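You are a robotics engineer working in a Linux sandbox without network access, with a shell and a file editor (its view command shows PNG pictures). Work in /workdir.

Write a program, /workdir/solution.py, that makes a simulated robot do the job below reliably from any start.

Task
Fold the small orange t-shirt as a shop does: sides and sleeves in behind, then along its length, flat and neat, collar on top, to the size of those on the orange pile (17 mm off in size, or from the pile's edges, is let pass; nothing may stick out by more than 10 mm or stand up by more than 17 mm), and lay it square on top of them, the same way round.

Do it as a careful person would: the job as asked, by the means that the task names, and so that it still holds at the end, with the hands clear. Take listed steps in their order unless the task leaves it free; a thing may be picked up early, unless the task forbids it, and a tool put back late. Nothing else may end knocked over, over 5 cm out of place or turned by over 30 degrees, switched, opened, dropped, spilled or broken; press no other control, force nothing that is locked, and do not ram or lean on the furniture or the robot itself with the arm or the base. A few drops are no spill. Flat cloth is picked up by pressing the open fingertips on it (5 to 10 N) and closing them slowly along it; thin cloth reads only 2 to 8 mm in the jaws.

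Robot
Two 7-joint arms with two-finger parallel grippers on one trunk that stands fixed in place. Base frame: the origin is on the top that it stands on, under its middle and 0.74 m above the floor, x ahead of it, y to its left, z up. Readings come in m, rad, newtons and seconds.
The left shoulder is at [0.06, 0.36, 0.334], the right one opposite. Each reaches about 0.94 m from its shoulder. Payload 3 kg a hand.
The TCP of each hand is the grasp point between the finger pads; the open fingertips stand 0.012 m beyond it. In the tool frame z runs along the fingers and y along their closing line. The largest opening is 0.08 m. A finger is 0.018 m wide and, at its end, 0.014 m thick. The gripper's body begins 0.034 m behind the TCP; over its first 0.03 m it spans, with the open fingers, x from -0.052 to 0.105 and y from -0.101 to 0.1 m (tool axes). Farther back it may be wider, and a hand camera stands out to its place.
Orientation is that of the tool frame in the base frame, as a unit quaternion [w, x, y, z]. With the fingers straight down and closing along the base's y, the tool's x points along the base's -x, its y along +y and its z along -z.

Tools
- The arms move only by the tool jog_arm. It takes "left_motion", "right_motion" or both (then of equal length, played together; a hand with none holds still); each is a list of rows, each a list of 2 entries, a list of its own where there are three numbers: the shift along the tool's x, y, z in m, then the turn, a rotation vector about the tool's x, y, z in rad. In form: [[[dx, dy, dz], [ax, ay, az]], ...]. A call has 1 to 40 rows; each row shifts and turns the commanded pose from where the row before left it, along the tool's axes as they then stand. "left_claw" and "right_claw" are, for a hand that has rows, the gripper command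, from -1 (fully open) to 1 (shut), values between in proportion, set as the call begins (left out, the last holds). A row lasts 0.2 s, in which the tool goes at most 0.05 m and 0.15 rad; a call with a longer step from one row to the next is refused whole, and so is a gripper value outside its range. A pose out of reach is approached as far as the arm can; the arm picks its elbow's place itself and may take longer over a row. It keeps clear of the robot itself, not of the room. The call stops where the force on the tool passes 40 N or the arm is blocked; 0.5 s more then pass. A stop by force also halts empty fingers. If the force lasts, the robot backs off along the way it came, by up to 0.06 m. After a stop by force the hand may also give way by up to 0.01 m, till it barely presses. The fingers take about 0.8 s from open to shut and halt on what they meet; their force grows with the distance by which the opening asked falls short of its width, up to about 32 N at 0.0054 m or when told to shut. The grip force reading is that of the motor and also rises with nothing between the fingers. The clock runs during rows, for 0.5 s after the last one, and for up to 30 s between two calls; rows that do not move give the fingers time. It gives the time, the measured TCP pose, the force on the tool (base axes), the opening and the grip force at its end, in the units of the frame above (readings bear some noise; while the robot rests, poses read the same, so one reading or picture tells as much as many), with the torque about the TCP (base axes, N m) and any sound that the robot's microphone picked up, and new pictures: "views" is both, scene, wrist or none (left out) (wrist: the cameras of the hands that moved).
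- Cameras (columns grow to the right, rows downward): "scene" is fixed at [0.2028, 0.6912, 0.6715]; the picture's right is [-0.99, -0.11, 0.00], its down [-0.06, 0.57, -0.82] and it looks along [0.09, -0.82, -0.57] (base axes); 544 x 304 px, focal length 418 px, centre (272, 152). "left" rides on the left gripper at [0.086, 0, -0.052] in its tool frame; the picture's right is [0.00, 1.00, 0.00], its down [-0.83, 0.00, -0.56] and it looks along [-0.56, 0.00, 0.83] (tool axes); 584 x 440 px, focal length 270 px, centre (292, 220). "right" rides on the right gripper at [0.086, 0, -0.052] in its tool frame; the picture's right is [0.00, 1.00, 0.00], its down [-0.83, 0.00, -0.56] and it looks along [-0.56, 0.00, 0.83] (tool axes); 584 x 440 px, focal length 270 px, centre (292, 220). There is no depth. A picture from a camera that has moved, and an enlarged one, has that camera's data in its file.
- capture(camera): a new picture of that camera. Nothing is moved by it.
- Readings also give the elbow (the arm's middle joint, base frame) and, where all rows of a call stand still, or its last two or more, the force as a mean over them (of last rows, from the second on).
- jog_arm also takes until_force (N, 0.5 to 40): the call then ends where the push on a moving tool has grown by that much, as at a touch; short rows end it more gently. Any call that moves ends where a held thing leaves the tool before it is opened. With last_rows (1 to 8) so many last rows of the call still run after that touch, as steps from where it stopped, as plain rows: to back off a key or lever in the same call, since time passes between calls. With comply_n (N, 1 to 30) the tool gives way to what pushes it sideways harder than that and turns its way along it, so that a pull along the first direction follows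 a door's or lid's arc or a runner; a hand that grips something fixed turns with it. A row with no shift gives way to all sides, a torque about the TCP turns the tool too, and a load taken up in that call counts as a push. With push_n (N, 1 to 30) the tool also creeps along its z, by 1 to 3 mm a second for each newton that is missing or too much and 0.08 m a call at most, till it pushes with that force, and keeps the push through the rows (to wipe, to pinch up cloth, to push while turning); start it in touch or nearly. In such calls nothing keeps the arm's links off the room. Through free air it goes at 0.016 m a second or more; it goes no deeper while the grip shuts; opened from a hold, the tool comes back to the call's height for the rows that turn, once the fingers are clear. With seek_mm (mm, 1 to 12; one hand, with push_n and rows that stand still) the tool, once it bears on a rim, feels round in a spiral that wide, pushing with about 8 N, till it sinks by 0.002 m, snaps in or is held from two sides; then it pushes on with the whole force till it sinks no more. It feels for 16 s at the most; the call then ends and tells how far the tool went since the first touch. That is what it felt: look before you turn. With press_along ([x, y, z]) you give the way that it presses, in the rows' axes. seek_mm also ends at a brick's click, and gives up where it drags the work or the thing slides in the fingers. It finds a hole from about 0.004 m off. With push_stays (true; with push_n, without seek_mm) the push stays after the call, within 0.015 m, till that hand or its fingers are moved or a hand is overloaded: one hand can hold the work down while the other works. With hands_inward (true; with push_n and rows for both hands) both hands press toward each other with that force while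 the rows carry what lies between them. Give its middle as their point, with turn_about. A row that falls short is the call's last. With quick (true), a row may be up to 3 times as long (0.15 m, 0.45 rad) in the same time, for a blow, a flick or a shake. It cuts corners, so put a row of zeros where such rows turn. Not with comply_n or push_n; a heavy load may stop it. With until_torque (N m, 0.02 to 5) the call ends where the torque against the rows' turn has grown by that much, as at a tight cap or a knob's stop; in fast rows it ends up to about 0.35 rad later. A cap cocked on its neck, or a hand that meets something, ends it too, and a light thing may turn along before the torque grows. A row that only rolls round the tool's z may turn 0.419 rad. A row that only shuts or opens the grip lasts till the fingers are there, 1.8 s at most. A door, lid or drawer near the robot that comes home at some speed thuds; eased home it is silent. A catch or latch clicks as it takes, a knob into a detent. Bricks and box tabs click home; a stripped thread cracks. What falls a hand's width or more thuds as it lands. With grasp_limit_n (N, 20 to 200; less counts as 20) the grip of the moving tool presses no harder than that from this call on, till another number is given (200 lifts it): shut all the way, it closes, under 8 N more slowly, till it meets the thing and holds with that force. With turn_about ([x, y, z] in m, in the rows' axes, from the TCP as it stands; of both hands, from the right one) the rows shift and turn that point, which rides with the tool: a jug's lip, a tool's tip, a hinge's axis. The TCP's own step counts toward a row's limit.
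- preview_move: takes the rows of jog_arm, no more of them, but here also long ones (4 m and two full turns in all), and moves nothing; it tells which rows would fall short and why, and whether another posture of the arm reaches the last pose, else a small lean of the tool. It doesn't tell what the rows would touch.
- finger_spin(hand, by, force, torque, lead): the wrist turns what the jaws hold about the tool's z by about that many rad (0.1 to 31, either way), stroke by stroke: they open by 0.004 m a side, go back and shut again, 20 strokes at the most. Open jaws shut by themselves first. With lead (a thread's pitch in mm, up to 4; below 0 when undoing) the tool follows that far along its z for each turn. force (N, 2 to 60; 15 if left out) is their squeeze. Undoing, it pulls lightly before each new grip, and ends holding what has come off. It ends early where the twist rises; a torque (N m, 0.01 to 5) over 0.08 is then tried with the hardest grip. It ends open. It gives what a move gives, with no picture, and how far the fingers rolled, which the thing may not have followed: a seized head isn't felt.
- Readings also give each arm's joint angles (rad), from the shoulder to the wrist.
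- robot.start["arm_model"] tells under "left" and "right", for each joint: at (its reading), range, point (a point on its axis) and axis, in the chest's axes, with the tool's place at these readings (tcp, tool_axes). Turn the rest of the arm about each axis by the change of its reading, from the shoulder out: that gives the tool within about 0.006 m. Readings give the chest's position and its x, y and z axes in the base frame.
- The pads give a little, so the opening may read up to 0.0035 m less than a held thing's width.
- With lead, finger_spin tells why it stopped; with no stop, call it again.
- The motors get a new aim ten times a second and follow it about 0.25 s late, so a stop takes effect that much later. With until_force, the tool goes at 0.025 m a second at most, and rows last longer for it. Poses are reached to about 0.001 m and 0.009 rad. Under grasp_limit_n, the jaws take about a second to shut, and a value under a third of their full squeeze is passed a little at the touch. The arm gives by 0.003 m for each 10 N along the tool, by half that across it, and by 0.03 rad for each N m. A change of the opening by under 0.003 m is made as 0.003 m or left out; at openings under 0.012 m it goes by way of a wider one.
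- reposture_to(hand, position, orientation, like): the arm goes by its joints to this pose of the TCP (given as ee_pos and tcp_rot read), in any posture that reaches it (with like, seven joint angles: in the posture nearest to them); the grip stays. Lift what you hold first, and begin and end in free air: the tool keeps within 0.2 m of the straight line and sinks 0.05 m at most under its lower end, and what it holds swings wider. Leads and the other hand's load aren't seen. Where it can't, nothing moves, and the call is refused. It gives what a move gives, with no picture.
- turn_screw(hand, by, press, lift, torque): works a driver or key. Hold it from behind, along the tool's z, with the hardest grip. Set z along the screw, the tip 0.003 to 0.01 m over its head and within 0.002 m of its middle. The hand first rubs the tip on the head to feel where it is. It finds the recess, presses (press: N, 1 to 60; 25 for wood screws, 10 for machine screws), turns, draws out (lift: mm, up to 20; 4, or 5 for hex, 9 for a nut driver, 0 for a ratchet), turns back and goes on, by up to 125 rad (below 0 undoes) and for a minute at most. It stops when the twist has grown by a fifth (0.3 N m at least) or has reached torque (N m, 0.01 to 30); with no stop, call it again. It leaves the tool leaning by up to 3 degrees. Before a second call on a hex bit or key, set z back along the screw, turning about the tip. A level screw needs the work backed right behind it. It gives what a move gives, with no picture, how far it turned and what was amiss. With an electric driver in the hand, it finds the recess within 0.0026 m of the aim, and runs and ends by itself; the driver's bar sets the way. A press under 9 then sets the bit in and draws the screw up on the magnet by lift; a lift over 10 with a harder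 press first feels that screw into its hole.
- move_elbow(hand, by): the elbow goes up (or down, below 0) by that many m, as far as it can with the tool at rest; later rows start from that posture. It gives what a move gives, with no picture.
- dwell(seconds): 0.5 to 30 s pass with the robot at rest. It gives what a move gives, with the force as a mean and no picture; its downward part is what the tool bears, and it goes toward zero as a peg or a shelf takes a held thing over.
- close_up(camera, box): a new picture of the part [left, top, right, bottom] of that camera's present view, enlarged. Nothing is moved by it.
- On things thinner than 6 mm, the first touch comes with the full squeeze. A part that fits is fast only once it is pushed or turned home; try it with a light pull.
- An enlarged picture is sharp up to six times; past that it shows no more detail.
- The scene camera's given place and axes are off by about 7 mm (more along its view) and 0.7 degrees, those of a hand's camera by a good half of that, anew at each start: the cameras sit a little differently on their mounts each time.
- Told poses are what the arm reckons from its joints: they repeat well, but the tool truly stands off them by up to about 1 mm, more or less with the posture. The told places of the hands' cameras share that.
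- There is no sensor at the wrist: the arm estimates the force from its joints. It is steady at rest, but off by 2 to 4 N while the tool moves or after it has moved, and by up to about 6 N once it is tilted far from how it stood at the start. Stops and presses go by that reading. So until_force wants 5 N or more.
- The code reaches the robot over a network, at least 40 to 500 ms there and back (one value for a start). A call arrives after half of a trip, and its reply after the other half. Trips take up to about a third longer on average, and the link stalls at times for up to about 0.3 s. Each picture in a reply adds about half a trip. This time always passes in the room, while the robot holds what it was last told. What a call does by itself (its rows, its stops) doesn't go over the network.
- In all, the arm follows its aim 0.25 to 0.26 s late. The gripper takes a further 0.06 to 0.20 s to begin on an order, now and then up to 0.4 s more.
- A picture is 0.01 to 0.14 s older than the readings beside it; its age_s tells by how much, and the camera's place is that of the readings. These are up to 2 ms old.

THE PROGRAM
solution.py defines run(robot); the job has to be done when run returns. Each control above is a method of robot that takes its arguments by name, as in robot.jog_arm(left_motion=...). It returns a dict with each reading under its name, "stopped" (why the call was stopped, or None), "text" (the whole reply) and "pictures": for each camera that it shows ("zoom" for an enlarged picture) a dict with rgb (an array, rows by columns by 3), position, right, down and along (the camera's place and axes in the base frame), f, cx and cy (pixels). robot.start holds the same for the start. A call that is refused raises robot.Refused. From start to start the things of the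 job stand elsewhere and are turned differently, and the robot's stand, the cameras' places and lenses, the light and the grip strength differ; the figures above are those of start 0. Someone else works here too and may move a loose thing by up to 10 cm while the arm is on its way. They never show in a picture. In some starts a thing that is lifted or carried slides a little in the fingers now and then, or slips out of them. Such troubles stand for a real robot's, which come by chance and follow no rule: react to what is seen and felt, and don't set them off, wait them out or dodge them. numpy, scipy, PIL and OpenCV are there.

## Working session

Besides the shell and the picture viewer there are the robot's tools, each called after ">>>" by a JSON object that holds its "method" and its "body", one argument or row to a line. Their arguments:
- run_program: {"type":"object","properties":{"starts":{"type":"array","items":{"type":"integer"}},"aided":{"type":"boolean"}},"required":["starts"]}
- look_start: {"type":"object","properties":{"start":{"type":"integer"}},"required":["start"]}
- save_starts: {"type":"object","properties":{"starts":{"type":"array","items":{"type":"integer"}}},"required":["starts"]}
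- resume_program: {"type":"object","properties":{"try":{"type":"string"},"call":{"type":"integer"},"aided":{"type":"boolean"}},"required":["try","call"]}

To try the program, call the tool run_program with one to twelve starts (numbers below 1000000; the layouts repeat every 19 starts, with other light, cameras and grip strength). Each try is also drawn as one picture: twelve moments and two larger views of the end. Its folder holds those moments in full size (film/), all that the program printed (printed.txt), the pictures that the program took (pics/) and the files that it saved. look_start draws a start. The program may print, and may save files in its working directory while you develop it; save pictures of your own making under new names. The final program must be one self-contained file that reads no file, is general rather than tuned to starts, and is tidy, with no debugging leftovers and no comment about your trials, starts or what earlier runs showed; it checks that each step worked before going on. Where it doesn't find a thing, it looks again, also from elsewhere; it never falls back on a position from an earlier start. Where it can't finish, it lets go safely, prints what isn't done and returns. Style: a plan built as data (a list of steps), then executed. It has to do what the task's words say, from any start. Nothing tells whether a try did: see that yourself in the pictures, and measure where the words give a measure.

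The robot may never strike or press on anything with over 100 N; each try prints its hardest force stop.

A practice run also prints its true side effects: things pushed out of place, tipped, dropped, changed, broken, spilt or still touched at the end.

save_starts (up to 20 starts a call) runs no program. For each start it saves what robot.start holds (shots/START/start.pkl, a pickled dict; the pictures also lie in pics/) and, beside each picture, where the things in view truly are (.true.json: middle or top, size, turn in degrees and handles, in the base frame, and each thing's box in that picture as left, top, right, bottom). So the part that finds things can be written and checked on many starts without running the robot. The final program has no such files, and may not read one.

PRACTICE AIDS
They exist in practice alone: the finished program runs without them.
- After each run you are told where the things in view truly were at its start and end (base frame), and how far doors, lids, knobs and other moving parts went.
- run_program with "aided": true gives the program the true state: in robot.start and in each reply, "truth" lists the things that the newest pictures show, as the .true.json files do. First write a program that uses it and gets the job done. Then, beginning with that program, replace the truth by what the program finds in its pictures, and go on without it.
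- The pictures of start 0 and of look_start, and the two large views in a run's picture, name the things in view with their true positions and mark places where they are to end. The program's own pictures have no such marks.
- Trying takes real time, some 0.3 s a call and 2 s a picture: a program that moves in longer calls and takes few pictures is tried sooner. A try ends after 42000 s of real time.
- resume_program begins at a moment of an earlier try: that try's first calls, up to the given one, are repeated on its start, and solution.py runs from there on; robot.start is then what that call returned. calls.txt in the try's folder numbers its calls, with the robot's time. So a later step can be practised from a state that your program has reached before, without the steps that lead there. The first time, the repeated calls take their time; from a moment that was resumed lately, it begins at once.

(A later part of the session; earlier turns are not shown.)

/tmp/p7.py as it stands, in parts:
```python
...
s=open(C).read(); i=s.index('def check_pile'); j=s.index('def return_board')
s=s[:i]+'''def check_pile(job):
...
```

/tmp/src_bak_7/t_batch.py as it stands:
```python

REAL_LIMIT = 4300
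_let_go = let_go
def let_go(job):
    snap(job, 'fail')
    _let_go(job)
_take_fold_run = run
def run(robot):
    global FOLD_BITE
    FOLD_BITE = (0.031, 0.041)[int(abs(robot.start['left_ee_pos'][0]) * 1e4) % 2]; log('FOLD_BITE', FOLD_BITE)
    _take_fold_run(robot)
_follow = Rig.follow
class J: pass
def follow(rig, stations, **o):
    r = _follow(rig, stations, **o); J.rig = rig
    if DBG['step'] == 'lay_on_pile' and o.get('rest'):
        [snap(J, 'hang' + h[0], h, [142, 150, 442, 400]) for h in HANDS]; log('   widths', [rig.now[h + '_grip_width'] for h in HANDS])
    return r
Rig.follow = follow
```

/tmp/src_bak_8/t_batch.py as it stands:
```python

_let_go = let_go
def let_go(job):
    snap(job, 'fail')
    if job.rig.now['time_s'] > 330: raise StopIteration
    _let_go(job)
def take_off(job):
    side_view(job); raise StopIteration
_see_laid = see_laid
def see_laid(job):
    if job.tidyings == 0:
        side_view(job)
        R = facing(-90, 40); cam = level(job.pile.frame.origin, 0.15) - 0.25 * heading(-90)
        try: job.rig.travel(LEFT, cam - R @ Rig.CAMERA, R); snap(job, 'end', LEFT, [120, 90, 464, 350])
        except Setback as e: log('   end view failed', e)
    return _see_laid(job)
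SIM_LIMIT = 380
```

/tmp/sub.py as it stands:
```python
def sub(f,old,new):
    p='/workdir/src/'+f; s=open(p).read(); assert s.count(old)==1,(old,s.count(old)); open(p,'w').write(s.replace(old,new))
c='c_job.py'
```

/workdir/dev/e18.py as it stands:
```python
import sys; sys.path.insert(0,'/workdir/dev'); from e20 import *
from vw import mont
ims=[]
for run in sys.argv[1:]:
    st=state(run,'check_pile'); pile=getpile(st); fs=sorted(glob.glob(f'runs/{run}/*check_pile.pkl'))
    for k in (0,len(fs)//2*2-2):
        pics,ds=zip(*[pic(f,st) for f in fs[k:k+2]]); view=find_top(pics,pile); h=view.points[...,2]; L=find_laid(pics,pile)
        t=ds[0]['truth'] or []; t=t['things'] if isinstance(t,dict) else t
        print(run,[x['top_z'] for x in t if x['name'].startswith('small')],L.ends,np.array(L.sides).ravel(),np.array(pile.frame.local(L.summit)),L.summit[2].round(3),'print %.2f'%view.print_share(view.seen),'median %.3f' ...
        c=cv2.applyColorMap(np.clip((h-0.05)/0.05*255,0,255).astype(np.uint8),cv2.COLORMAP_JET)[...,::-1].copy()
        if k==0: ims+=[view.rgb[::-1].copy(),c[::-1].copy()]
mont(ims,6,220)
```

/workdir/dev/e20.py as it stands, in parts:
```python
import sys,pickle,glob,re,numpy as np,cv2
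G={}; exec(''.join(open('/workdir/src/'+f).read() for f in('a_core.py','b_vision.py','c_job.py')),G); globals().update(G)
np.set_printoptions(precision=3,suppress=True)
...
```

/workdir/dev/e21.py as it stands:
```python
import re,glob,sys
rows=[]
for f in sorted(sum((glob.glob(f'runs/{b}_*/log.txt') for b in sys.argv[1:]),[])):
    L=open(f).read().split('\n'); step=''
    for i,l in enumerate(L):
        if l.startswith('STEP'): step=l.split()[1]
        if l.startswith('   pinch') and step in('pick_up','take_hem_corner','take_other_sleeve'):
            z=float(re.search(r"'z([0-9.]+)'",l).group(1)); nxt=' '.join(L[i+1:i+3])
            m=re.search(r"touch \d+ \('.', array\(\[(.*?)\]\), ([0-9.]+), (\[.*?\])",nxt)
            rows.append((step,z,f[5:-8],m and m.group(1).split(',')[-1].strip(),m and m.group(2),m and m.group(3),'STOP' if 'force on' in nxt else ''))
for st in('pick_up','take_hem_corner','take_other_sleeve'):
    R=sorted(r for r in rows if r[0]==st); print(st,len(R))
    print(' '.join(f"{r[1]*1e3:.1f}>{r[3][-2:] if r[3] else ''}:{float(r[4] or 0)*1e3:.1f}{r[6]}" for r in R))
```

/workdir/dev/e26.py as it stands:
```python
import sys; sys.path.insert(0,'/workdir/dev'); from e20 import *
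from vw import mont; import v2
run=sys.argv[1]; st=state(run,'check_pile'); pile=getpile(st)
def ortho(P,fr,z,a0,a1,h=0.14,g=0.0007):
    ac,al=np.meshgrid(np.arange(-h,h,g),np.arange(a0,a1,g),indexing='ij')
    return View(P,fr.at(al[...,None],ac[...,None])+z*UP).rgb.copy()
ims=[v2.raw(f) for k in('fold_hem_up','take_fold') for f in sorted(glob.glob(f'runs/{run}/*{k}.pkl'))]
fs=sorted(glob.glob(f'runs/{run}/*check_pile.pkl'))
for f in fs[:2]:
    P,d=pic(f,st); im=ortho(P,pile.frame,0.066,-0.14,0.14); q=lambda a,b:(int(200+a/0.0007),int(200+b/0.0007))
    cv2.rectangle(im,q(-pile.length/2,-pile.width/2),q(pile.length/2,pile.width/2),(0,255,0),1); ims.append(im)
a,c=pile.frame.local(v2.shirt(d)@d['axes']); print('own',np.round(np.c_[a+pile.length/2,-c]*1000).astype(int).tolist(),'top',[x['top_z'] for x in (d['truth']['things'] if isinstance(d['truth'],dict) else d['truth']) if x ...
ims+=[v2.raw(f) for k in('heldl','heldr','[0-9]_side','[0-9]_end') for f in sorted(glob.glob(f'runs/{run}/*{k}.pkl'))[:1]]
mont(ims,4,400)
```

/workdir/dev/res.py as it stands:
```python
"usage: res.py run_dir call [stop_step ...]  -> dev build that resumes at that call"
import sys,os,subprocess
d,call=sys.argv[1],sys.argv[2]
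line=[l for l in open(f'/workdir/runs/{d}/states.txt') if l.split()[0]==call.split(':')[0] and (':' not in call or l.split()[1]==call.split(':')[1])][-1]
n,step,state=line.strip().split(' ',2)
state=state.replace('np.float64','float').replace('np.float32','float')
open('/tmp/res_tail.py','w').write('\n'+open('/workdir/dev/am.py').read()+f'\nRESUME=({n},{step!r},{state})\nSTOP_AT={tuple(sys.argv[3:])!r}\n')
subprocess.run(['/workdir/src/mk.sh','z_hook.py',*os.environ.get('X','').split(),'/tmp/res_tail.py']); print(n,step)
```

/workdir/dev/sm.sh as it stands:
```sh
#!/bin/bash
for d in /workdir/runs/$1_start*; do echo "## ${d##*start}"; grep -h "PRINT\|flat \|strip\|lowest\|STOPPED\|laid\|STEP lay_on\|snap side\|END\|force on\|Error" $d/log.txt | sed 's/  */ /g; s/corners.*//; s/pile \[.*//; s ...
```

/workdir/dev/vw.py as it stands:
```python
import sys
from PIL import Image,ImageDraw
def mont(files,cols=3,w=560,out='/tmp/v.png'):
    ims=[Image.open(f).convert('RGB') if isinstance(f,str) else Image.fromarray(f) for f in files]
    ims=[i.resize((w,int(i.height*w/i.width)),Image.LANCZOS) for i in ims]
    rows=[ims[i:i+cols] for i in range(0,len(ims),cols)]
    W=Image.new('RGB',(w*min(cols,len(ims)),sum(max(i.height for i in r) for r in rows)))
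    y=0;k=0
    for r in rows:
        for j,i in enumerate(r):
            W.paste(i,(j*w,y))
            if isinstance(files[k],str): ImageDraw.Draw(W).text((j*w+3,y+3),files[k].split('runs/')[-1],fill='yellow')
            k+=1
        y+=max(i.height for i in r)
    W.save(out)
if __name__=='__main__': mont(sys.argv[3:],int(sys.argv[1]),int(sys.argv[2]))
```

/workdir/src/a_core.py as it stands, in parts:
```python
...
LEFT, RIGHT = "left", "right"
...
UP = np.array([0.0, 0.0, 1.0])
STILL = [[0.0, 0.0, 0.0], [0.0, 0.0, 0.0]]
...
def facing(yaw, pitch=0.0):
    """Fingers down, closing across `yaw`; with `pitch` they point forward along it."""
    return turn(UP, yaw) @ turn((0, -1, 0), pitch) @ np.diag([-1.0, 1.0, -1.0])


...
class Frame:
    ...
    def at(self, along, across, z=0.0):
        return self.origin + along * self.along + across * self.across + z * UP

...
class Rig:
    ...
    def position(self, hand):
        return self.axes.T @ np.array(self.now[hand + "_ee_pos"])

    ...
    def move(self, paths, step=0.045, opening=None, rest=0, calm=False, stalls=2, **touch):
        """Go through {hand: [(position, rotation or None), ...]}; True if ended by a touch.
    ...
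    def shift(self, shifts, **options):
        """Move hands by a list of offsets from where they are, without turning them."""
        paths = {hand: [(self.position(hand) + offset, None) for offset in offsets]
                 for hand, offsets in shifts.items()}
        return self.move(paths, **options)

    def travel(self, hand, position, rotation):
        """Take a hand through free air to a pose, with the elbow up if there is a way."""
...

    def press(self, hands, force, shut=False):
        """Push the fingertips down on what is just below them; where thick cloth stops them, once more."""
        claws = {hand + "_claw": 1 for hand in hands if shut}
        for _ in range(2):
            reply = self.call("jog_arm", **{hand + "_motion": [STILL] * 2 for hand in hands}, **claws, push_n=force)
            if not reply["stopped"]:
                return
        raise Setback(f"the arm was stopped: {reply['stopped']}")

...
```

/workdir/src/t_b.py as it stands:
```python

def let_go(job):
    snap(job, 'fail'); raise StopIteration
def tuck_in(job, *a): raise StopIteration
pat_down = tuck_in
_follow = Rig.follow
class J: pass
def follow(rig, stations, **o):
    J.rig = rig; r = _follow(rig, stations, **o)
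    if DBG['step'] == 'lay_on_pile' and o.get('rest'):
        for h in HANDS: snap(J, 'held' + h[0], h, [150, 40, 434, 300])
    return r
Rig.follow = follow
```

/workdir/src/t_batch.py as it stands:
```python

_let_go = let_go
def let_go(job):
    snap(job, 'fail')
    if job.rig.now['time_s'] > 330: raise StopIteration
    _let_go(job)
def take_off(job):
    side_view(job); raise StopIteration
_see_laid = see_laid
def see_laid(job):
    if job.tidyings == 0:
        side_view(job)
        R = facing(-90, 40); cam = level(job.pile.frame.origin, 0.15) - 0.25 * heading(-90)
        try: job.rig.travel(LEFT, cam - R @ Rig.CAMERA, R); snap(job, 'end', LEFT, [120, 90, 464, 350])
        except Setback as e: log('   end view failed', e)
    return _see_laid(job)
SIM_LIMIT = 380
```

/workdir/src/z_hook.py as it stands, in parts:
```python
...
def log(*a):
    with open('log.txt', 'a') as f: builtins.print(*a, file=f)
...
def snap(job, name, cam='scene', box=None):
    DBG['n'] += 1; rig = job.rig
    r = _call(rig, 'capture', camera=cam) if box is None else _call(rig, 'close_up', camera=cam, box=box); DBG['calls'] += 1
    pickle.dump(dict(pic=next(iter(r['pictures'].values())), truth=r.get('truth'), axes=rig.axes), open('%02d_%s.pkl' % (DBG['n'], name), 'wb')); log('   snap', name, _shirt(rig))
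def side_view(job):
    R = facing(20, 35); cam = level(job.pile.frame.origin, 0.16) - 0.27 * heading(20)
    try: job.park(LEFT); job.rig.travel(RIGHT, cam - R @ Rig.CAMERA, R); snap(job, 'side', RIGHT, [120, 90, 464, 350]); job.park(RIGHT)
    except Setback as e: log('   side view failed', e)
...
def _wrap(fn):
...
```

View /tmp/v.png

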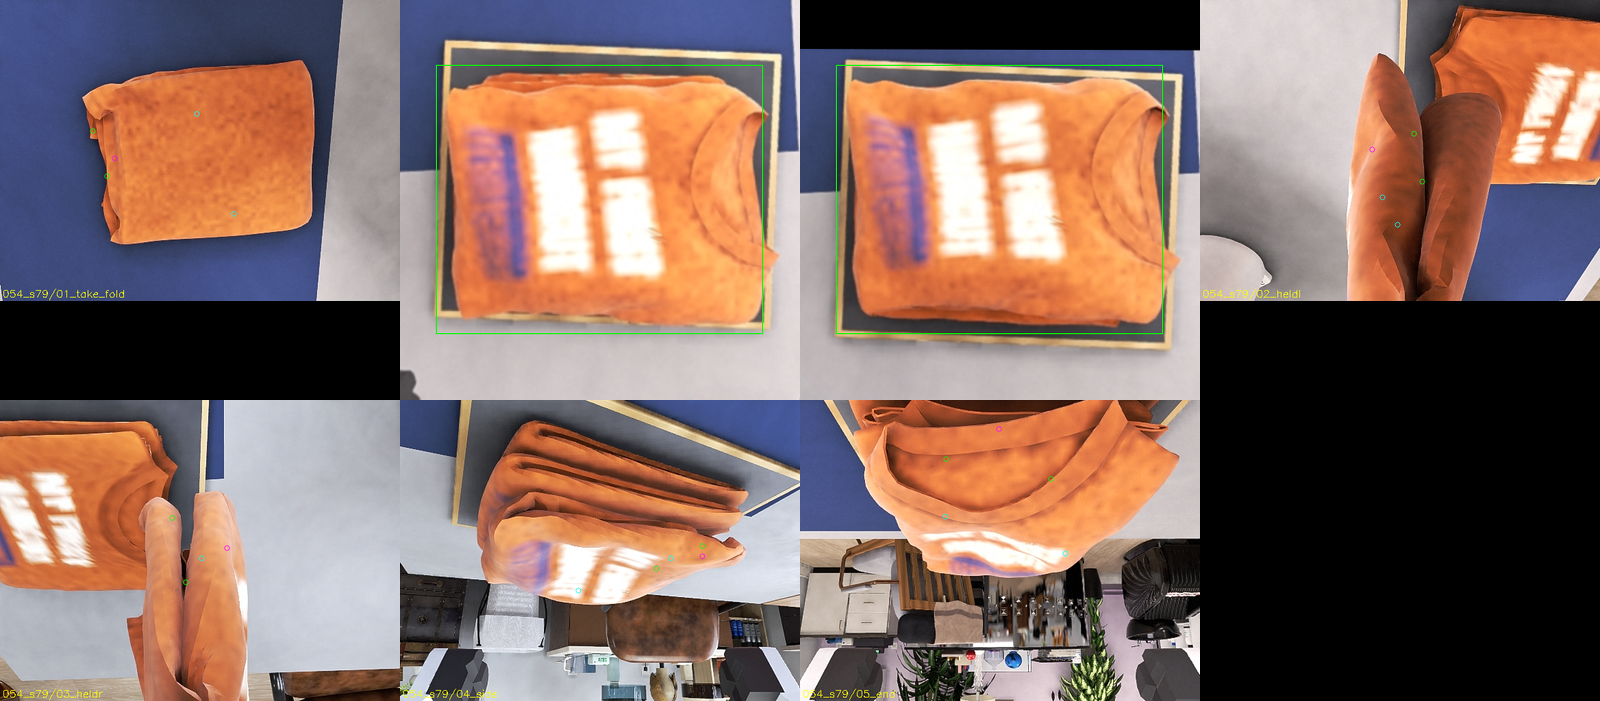

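```bash
cd /workdir; cat > src/t_p.py <<'E'

def _check(job):
    rig, F = job.rig, job.pile.frame
    def press(al, ac, force, opening, yaw=-180):
        p = F.at(al, ac, 0.095)
        rig.travel(LEFT, p + 0.05 * UP, facing(F.angle + yaw))
        rig.move({LEFT: [(p + 0.01 * UP, None)]}, opening=opening)
        rig.press([LEFT], force); z = rig.position(LEFT)[2]
        rig.shift({LEFT: [0.07 * UP]}, step=0.02)
        snap(job, 'pat', LEFT, [200, 150, 380, 290]); log('   pat', al, ac, force, opening, 'z %.3f' % z)
    press(0.014, 0.045, 6, 0.014); press(0.014, 0.045, 14, 0.014); press(0.0, 0.065, 12, 0.05, -90); press(0.0, 0.02, 12, 0.05, -90); press(-0.06, 0.055, 12, 0.04, -90)
    rig.shift({LEFT: [0 * UP]}, opening=0.08); job.tidyings = 1; see_laid(job); side_view(job)
    raise StopIteration
_check.__name__ = 'check_pile'
PLAN = [s._replace(action=_wrap(_check)) if s.action.__name__ == 'check_pile' else s for s in PLAN]
E
grep STEP runs/054_start79/log.txt; X="t_batch.py t_b.py t_p.py" python3 dev/res.py 054_start79 $(grep "STEP check_pile" runs/054_start79/log.txt | head -1 | awk '{print $4}'):check_pile return_board; python3 dev/e18.py 054_start79
```

```text
STEP take_fold call 139 t=280 real 492
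STEP lay_on_pile call 147 t=298 real 567 ('l', 0.0046) ('r', 0.0046)
STEP check_pile call 157 t=316 real 748
157 check_pile
054_start79 [0.095] [-0.005  0.01 ] [-0.016 -0.004  0.04  -0.005] [0.012 0.042] 0.101 print 0.34 median 0.086
054_start79 [0.095] [-0.005  0.01 ] [-0.016 -0.004  0.04  -0.005] [0.012 0.042] 0.101 print 0.34 median 0.086
```

View /tmp/v.png

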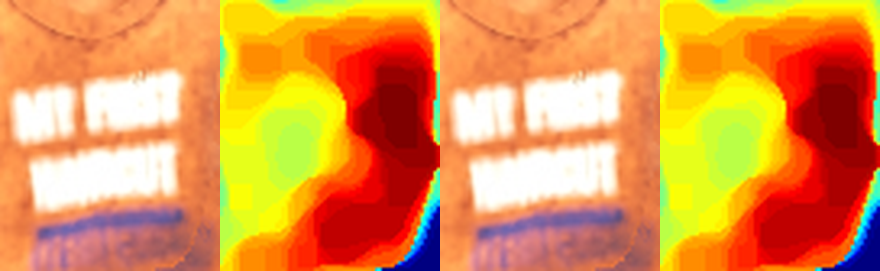

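>>> {"method": "resume_program", "body": {
  "try": "054_start79",
  "call": 157,
  "aided": true
}}

```text
start 79: the program ran to its end; ended at 358 s after 34 calls; force stops 0; side effects: none; picture: runs/055_start79/film.png
truly, at the start (base frame, m): small orange t-shirt middle [0.41, 0.063, 0.022], its own corners (two of the hem, then the upper outer ends) [[0.465, 0.068, 0.003], [0.404, 0.059, 0.002], [0.401, 0.133, 0.001], [0.411, -0.06, 0.002]], the middle of its top edge [0.355, 0.046, 0.002], 21% lying open; folded orange t-shirt middle [0.593, 0.224, 0.037], turned 37.0 degrees; folded orange t-shirt middle [0.588, 0.234, 0.016], turned 35.0 degrees; shirt board middle [0.586, 0.225, 0.003], turned 36.0 degrees
truly, at the end (base frame, m): small orange t-shirt middle [0.605, 0.219, 0.065], its own corners (two of the hem, then the upper outer ends) [[0.515, 0.261, 0.051], [0.569, 0.295, 0.056], [0.539, 0.228, 0.07], [0.643, 0.254, 0.081]], the middle of its top edge [0.52, 0.299, 0.048], 24% lying open
```

```bash
cd /workdir; r=$(ls runs | tail -1); sed 's/corners.*//' runs/$r/log.txt | cut -c1-200; python3 dev/e18.py $r
```

```text
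STEP check_pile call 157 t=316 real 217
   snap pat open 0.24 top 0.094 
   pat 0.014 0.045 6 0.014 z 0.103
   snap pat open 0.24 top 0.093 
   pat 0.014 0.045 14 0.014 z 0.099
   snap pat open 0.24 top 0.093 
   pat 0.0 0.065 12 0.05 z 0.099
   snap pat open 0.24 top 0.093 
   pat 0.0 0.02 12 0.05 z 0.097
   snap pat open 0.24 top 0.093 
   pat -0.06 0.055 12 0.04 z 0.100
   pic 06_check_pile open 0.24 top 0.093 
   pic 07_check_pile open 0.24 top 0.093 
   laid [-0.005  0.01 ] [-0.012 -0.004  0.041 -0.005] summit [-0.002  0.046] 0.099 up True pile [ 0.579 -0.271  0.   ] 87 [0.228 0.188]
   snap side open 0.24 top 0.093 
STOPPED
END real 364
055_start79 [0.093] [-0.005  0.01 ] [-0.012 -0.004  0.041 -0.005] [0.01 0.04] 0.099 print 0.33 median 0.085
055_start79 [0.093] [-0.005  0.01 ] [-0.012 -0.004  0.041 -0.005] [0.01 0.04] 0.099 print 0.33 median 0.085
```

View /tmp/v.png

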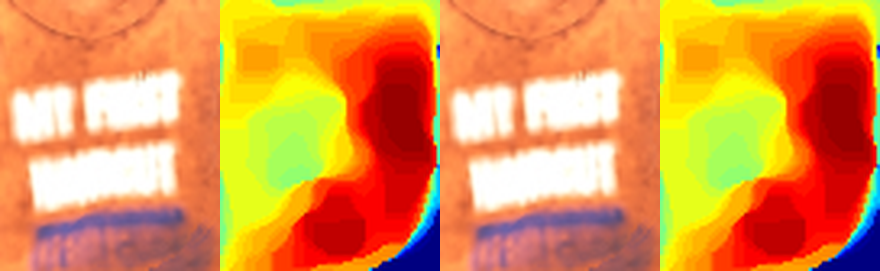

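```bash
cd /workdir; cut -d'R' -f1 runs/055_start79/poses.txt | head -22 | sed 's/\] \[[^]]*\] w/] w/' | cut -c1-150; head -12 runs/055_start79/calls.txt | cut -c1-220; tail -32 runs/055_start79/calls.txt | head -9 | cut -c1-220; grep "turn_packet" runs/053_start79/poses.txt | sed 's/\] \[[^]]*\] w/] w/g' | cut -c1-200; grep check_pile runs/051_start79/poses.txt | cut -d'R' -f1| sed 's/\] \[[^]]*\] w/] w/g' | cut -c1-200 | sed -n 12,32p
```

```text
158 check_pile reposture_to L [ 0.625 -0.26   0.145] w 0.08 F [-0.5  1.3  3.9] 
159 check_pile jog_arm L [ 0.625 -0.259  0.106] w 0.0136 F [ 1.2 -0.9  1.4] 
160 check_pile jog_arm L [ 0.625 -0.259  0.103] w 0.0136 F [ 1.3 -2.   0.6] 
161 check_pile jog_arm L [ 0.625 -0.259  0.172] w 0.0136 F [-1.4  1.   0.8] 
163 check_pile reposture_to L [ 0.625 -0.259  0.144] w 0.0136 F [-0.4  1.9  0.6] 
164 check_pile jog_arm L [ 0.625 -0.259  0.106] w 0.0136 F [-1.  -1.   3.6] 
165 check_pile jog_arm L [ 0.624 -0.259  0.099] w 0.0136 F [0.4 0.3 1.5] 
166 check_pile jog_arm L [ 0.624 -0.259  0.17 ] w 0.0136 F [-1.9 -2.5  2.1] 
168 check_pile reposture_to L [ 0.644 -0.274  0.145] w 0.0136 F [-0.9 -1.2 -0.1] 
169 check_pile jog_arm L [ 0.643 -0.274  0.105] w 0.0496 F [-0.3 -2.1  1.7] 
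170 check_pile jog_arm L [ 0.643 -0.274  0.099] w 0.0496 F [-1.3 -1.1  1.1] 
171 check_pile jog_arm L [ 0.644 -0.274  0.168] w 0.0496 F [ 0.1 -0.2  3.4] 
173 check_pile reposture_to L [ 0.599 -0.272  0.146] w 0.0496 F [ 1.4 -1.1  1.2] 
174 check_pile jog_arm L [ 0.599 -0.272  0.104] w 0.0496 F [-1.2 -0.9  1.2] 
175 check_pile jog_arm L [ 0.6   -0.271  0.097] w 0.0496 F [-1.3 -0.4  2.1] 
176 check_pile jog_arm L [ 0.599 -0.271  0.167] w 0.0496 F [-0.2  0.3  1.5] 
178 check_pile reposture_to L [ 0.631 -0.334  0.144] w 0.0496 F [1.1 0.  2.9] 
179 check_pile jog_arm L [ 0.63  -0.334  0.106] w 0.0396 F [-1.7 -0.6  2.3] 
180 check_pile jog_arm L [ 0.63  -0.334  0.1  ] w 0.0396 F [-1.5 -0.8  3. ] 
181 check_pile jog_arm L [ 0.63  -0.334  0.17 ] w 0.0396 F [-0.1 -0.8  1.1] 
183 check_pile jog_arm L [ 0.63  -0.334  0.171] w 0.0796 F [ 0.3 -1.1  1.2] 
184 check_pile reposture_to L [ 0.593 -0.271  0.279] w 0.0796 F [0.  0.4 2.7] 
1 1.3 s jog_arm
2 3.4 s reposture_to
3 5.4 s reposture_to
4 5.4 s close_up
5 7.9 s reposture_to
6 10.6 s reposture_to
7 10.7 s close_up
8 14.3 s reposture_to
9 14.3 s close_up
10 17.4 s reposture_to
11 20.2 s reposture_to
12 20.3 s close_up
160 323.8 s jog_arm
161 325.2 s jog_arm
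162 325.3 s close_up
163 326.2 s reposture_to
164 326.9 s jog_arm
165 327.9 s jog_arm
166 329.3 s jog_arm
167 329.3 s close_up
168 332.2 s reposture_to
120 turn_packet reposture_to L [ 0.24  -0.325  0.238] w 0.0798 F [ 1.6 -0.8  1.5] R [ 0.03 -0.6   0.3 ] w 0.0798 F [ 1.2  0.4 -0.5]
121 turn_packet close_up L [ 0.24  -0.325  0.238] w 0.0798 F [ 1.6 -0.8  1.5] R [ 0.03 -0.6   0.3 ] w 0.0798 F [ 1.2  0.4 -0.5]
122 turn_packet reposture_to L [ 0.368 -0.261  0.115] w 0.0798 F [-0.7 -0.8  2.2] R [ 0.03 -0.6   0.3 ] w 0.0798 F [ 1.1  0.3 -0.5]
123 turn_packet reposture_to L [ 0.368 -0.261  0.115] w 0.0798 F [-0.5 -0.6  2. ] R [ 0.148 -0.277  0.115] w 0.0798 F [ 0.8 -1.  -0.7]
124 turn_packet jog_arm L [ 0.33  -0.265  0.037] w 0.0798 F [0.6 0.1 1.8] R [ 0.189 -0.274  0.037] w 0.0798 F [ 0.9 -0.1  0.3]
125 turn_packet jog_arm L [ 0.33  -0.265  0.035] w 0.0798 F [0.3 0.  1.6] R [ 0.188 -0.274  0.034] w 0.0798 F [ 1.  -0.8  0.2]
126 turn_packet jog_arm L [ 0.267 -0.149  0.028] w 0.0798 F [1.8 0.  3. ] R [ 0.283 -0.291  0.021] w 0.0796 F [-1.3 -1.9  5.4]
127 turn_packet jog_arm L [ 0.267 -0.149  0.127] w 0.0798 F [-0.4  0.3  1.5] R [ 0.289 -0.36   0.119] w 0.0798 F [-0.3 -0.4 -0.4]
128 turn_packet reposture_to L [ 0.267 -0.149  0.128] w 0.0798 F [-0.5  0.7  1.8] R [ 0.03 -0.6   0.3 ] w 0.0798 F [ 0.3  0.6 -1.7]
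169 check_pile jog_arm L [ 0.707 -0.211  0.171] w 0.0299 F [0.  0.4 2.2] 
170 check_pile jog_arm L [ 0.707 -0.211  0.171] w 0.08 F [-0.1  0.6  2.1] 
171 check_pile reposture_to L [ 0.594 -0.272  0.278] w 0.08 F [-0.6 -0.6  1.5] 
172 check_pile close_up L [ 0.594 -0.272  0.278] w 0.08 F [-0.6 -0.6  1.5] 
173 check_pile reposture_to L [ 0.684 -0.277  0.278] w 0.08 F [-0.3  2.1  2.8] 
174 check_pile close_up L [ 0.684 -0.277  0.278] w 0.08 F [-0.3  2.1  2.8] 
175 check_pile reposture_to L [ 0.731 -0.212  0.15 ] w 0.08 F [-2.6 -1.1  1.9] 
176 check_pile jog_arm L [ 0.733 -0.211  0.05 ] w 0.0296 F [-2.2  0.   3.2] 
177 check_pile jog_arm L [ 0.686 -0.21   0.05 ] w 0.0296 F [0.8 0.8 3.5] 
178 check_pile jog_arm L [ 0.706 -0.211  0.171] w 0.0296 F [0.6 0.1 1.7] 
179 check_pile jog_arm L [ 0.706 -0.211  0.169] w 0.0797 F [0.2 0.1 1.4] 
180 check_pile reposture_to L [ 0.593 -0.272  0.278] w 0.0797 F [-2.   1.2  3.3] 
181 check_pile close_up L [ 0.593 -0.272  0.278] w 0.0797 F [-2.   1.2  3.3] 
182 check_pile reposture_to L [ 0.684 -0.277  0.279] w 0.0797 F [1.9 2.4 0.6] 
183 check_pile close_up L [ 0.684 -0.277  0.279] w 0.0797 F [1.9 2.4 0.6] 
```

```bash
cd /workdir; python3 - <<'E'
exec(open('/tmp/sub.py').read())
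a='a_core.py'
sub(a,"def press(self, hands, force, shut=False):","def press(self, hands, force, shut=False, rows=2):")
sub(a,"[STILL] * 2 for hand","[STILL] * rows for hand")
t='t_p.py'
sub(t,"[(p + 0.01 * UP, None)]}, opening=opening)","[(p + 0.01 * UP, None), (p - 0.012 * UP, None)]}, opening=opening, step=0.015)")
sub(t,"rig.press([LEFT], force); z","rig.press([LEFT], force, rows=7); z")
sub(t,"press(0.014, 0.045, 6, 0.014); press(0.014, 0.045, 14, 0.014); press(0.0, 0.065, 12, 0.05, -90); press(0.0, 0.02, 12, 0.05, -90); press(-0.06, 0.055, 12, 0.04, -90)","press(0.014, 0.045, 7, 0.014); press(0.01, 0.068, 7, 0.04, -90); press(-0.05, 0.055, 7, 0.04, -90); press(-0.07, 0.01, 7, 0.04)")
E
X="t_batch.py t_b.py t_p.py" python3 dev/res.py 054_start79 157:check_pile return_board
```

```text
157 check_pile
```

>>> {"method": "resume_program", "body": {
  "try": "054_start79",
  "call": 157,
  "aided": true
}}

```text
start 79: the program ran to its end; ended at 363 s after 29 calls; force stops 0; side effects: none; picture: runs/056_start79/film.png
truly, at the start (base frame, m): small orange t-shirt middle [0.41, 0.063, 0.022], its own corners (two of the hem, then the upper outer ends) [[0.465, 0.068, 0.003], [0.404, 0.059, 0.002], [0.401, 0.133, 0.001], [0.411, -0.06, 0.002]], the middle of its top edge [0.355, 0.046, 0.002], 21% lying open; folded orange t-shirt middle [0.593, 0.224, 0.037], turned 37.0 degrees; folded orange t-shirt middle [0.588, 0.234, 0.016], turned 35.0 degrees; shirt board middle [0.586, 0.225, 0.003], turned 36.0 degrees
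truly, at the end (base frame, m): small orange t-shirt middle [0.606, 0.22, 0.063], its own corners (two of the hem, then the upper outer ends) [[0.516, 0.262, 0.051], [0.57, 0.295, 0.054], [0.539, 0.229, 0.069], [0.644, 0.255, 0.077]], the middle of its top edge [0.522, 0.3, 0.049], 24% lying open; folded orange t-shirt middle [0.599, 0.22, 0.037], turned 41.0 degrees
```

```bash
cd /workdir; r=$(ls runs | tail -1); sed 's/corners.*//' runs/$r/log.txt | cut -c1-200; python3 dev/e18.py $r; cp /tmp/v.png /tmp/v1.png; python3 dev/e26.py $r; python3 -c "
from PIL import Image
a,b=Image.open('/tmp/v1.png'),Image.open('/tmp/v.png'); W=Image.new('RGB',(max(a.width,b.width),a.height+b.height)); W.paste(a,(0,0)); W.paste(b,(0,a.height)); W.save('/tmp/v.png')"
```

```text
STEP check_pile call 157 t=316 real 2
   snap pat open 0.24 top 0.091 
   pat 0.014 0.045 7 0.014 z 0.077
   snap pat open 0.24 top 0.091 
   pat 0.01 0.068 7 0.04 z 0.077
   snap pat open 0.24 top 0.089 
   pat -0.05 0.055 7 0.04 z 0.077
   snap pat open 0.24 top 0.088 
   pat -0.07 0.01 7 0.04 z 0.074
   pic 05_check_pile open 0.24 top 0.088 
   pic 06_check_pile open 0.24 top 0.088 
   laid [-0.004  0.01 ] [-0.011 -0.004  0.047 -0.005] summit [0.01  0.044] 0.093 up True pile [ 0.579 -0.271  0.   ] 87 [0.228 0.188]
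   snap side open 0.24 top 0.088 
STOPPED
END real 221
056_start79 [0.088] [-0.004  0.01 ] [-0.011 -0.004  0.047 -0.005] [0.    0.052] 0.093 print 0.32 median 0.083
056_start79 [0.088] [-0.004  0.01 ] [-0.011 -0.004  0.047 -0.005] [0.    0.052] 0.093 print 0.32 median 0.083
own [[204, 34], [192, -28], [164, 39], [113, -57], [228, 4]] top [0.088]
```

View /tmp/v.png

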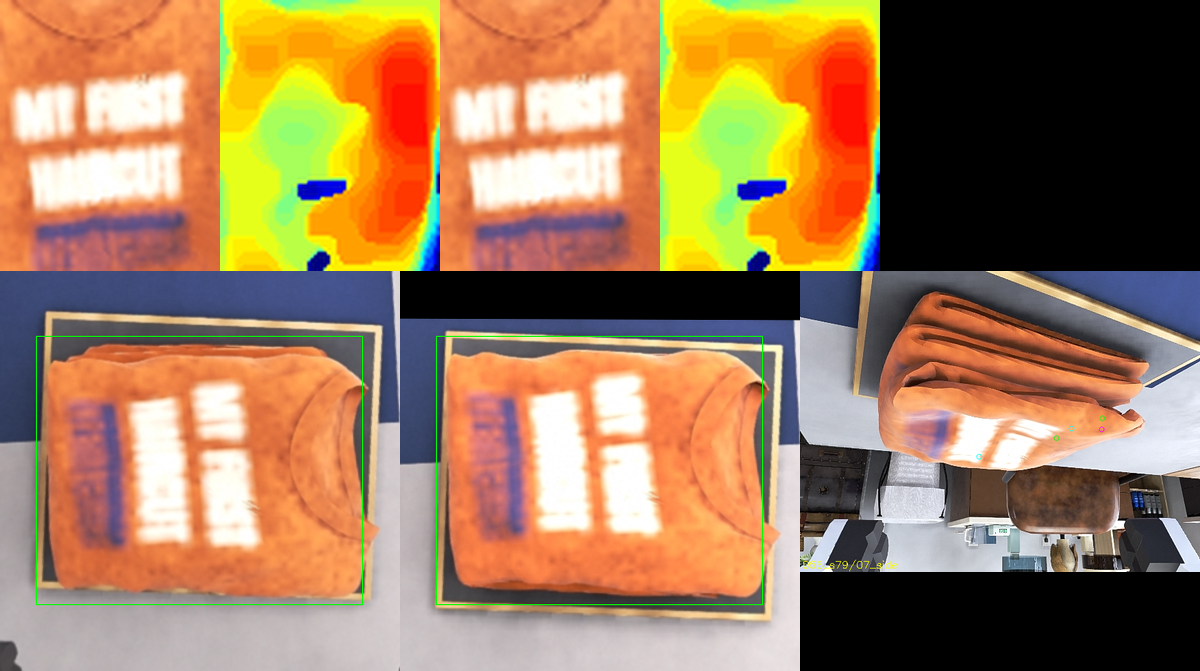

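```bash
cd /workdir; for s in 82 90; do grep "take_hem_corner" runs/051_start$s/poses.txt | cut -d'R' -f1 | sed 's/\] \[[^]]*\] w/] w/g' | cut -c1-130 | head -16; grep "note\|PRINT\|corner\b" runs/051_start$s/log.txt | grep -v "pic\|snap\|STEP" | cut -c1-330; done; python3 dev/e21.py 051 | cut -c1-200 | tail -45
```

```text
49 take_hem_corner reposture_to L [ 0.392 -0.156  0.24 ] w 0.0799 F [-0.1  0.1  0.5] 
50 take_hem_corner close_up L [ 0.392 -0.156  0.24 ] w 0.0799 F [-0.1  0.1  0.5] 
51 take_hem_corner jog_arm L [ 0.406 -0.154  0.07 ] w 0.0358 F [ 0.5 -0.8 -0.1] 
52 take_hem_corner jog_arm L [ 0.406 -0.155  0.019] w 0.0358 F [ 0.1 -1.   1.4] 
53 take_hem_corner jog_arm L [ 0.406 -0.155  0.017] w 0.0358 F [ 0.2 -1.2  2. ] 
54 take_hem_corner jog_arm L [ 0.409 -0.153  0.019] w 0.0358 F [-0.7 -0.3  0.6] 
55 take_hem_corner jog_arm L [ 0.409 -0.153  0.017] w 0.0361 F [-1.5  1.8  6. ] 
56 take_hem_corner jog_arm L [ 0.408 -0.154  0.015] w 0.0024 F [-0.2 -1.1  4.7] 
57 take_hem_corner jog_arm L [ 0.408 -0.154  0.016] w 0.0024 F [ 0.  -1.2  1.6] 
59 take_hem_corner jog_arm L [ 0.408 -0.154  0.02 ] w 0.0024 F [ 0.2 -0.3  0.3] 
60 take_hem_corner jog_arm L [ 0.408 -0.154  0.02 ] w 0.0364 F [ 0.2 -0.2  0.4] 
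61 take_hem_corner jog_arm L [ 0.407 -0.154  0.2  ] w 0.0364 F [ 1.4  0.2 -0.3] 
62 take_hem_corner jog_arm L [ 0.407 -0.154  0.2  ] w 0.0799 F [ 1.4  0.5 -0.2] 
63 take_hem_corner reposture_to L [0.62 0.08 0.32] w 0.0799 F [-1.5 -0.5  0.6] 
64 take_hem_corner jog_arm L [0.62 0.08 0.32] w 0.0799 F [-1.3 -0.4  0.7] 
65 take_hem_corner jog_arm L [0.62 0.08 0.32] w 0.0799 F [-1.  -0.2  0.5] 
   corner [ 0.412 -0.151  0.   ] 36 angle 114 cuff False span 0.369 yaw 23
   note 56 jog_arm ['stopped in row 2 (left hand): the force on the tool passed its limit at 53 N (the readings are from after the stop); the commanded pose is now the measured one']
   note 57 jog_arm ['stopped in row 2 (left hand): the force on the tool passed its limit at 51 N (the readings are from after the stop); the commanded pose is now the measured one']
PRINT Could not take the corner of its hem: the arm was stopped: stopped in row 2 (left hand): the force on the tool passed its limit at 51 N (the readings are from after the stop); the commanded pose is now the measured one.
   corner [ 0.425 -0.132  0.   ] 48 angle 118 cuff True span 0.386 yaw 78
PRINT Could not take the corner of its hem: the right hand does not hold a sleeve's end.
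   corner [ 0.413 -0.154  0.   ] 26 angle 124 cuff False span 0.347 yaw 93
PRINT Could not take the corner of its hem: the fingers did not get hold of the cloth.
   corner [ 0.41  -0.154  0.   ] 26 angle 136 cuff False span 0.344 yaw 93
PRINT Could not take the corner of its hem: the fingers did not get hold of the cloth.
   corner [ 0.42 -0.15  0.  ] 28 angle 133 cuff False span 0.354 yaw 93
PRINT Could not take the corner of its hem: the fingers did not get hold of the cloth.
   corner [ 0.402 -0.198  0.   ] 31 angle 121 cuff False span 0.317 yaw 195
   note 211 move_elbow ['left hand out of reach, approached as far as the arm can: row 1']
   note 212 jog_arm ["stopped in row 20 (right hand): the force on the tool changed by as much as was asked; the commanded pose now lies on the row's line, as far along as the tool got"]
   corner [ 0.288 -0.175  0.   ] 151 angle 163 cuff False span 0.217 yaw 195
PRINT Could not take the other sleeve: the left hand does not hold the hem's corner.
49 take_hem_corner reposture_to L [ 0.391 -0.156  0.241] w 0.0799 F [-1.6 -1.2  0.2] 
50 take_hem_corner close_up L [ 0.391 -0.156  0.241] w 0.0799 F [-1.6 -1.2  0.2] 
51 take_hem_corner jog_arm L [ 0.397 -0.137  0.07 ] w 0.0355 F [-3.3  1.1  0.8] 
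52 take_hem_corner jog_arm L [ 0.398 -0.138  0.02 ] w 0.0355 F [-1.9 -0.2  0.8] 
53 take_hem_corner jog_arm L [ 0.398 -0.138  0.018] w 0.0355 F [-1.7 -0.6  3.4] 
54 take_hem_corner jog_arm L [ 0.4   -0.136  0.018] w 0.0355 F [-2.3  1.1 -0.7] 
55 take_hem_corner jog_arm L [ 0.4   -0.136  0.017] w 0.0359 F [-4.6  3.2  9.8] 
56 take_hem_corner jog_arm L [ 0.4   -0.137  0.016] w 0.0022 F [-2.5 -1.1  1.4] 
57 take_hem_corner jog_arm L [ 0.4   -0.137  0.015] w 0.0022 F [-5.5  0.1 13. ] 
   corner [ 0.402 -0.133  0.   ] 41 angle 103 cuff False span 0.350 yaw 18
   note 56 jog_arm ['stopped in row 1 (left hand): the force on the tool passed its limit at 55 N (the readings are from after the stop); the commanded pose is now the measured one']
   corner [ 0.197 -0.162  0.   ] 148 angle 115 cuff True span 0.292 yaw 18
PRINT The shirt lies folded on the pile.
pick_up 18
15.6>15:2.7 17.1>17:2.2 18.3>16:2.0 18.7>16:2.2 18.7>16:2.2 18.7>17:2.1 18.7>16:2.3 18.8>18:1.7 18.8>16:2.2 18.9>16:2.1 19.5>18:1.5 19.6>16:2.2 19.8>18:1.9 20.2>19:1.4 21.0>19:3.9 21.2>19:2.7 24.5>16:
take_hem_corner 16
15.1>15:2.8 15.2>15:3.1 15.4>15:2.7 15.6>15:2.7 15.7>16:2.1 15.8>16:2.6 16.5>16:2.2 16.6>16:0.0 16.7>15:2.9 16.9>16:2.9 17.0>15:0.0 17.0>17:2.6 17.4>15:2.4STOP 17.4>15:2.5 17.6>14:0.0 17.8>16:2.2STOP
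take_other_sleeve 11
14.8>15:2.2 14.9>15:2.3 15.1>15:2.3 15.1>15:2.2 15.3>15:2.5 15.3>15:2.1 15.8>15:2.1 15.8>16:3.0 16.0>15:2.9 16.1>16:2.2 17.1>16:2.2
```

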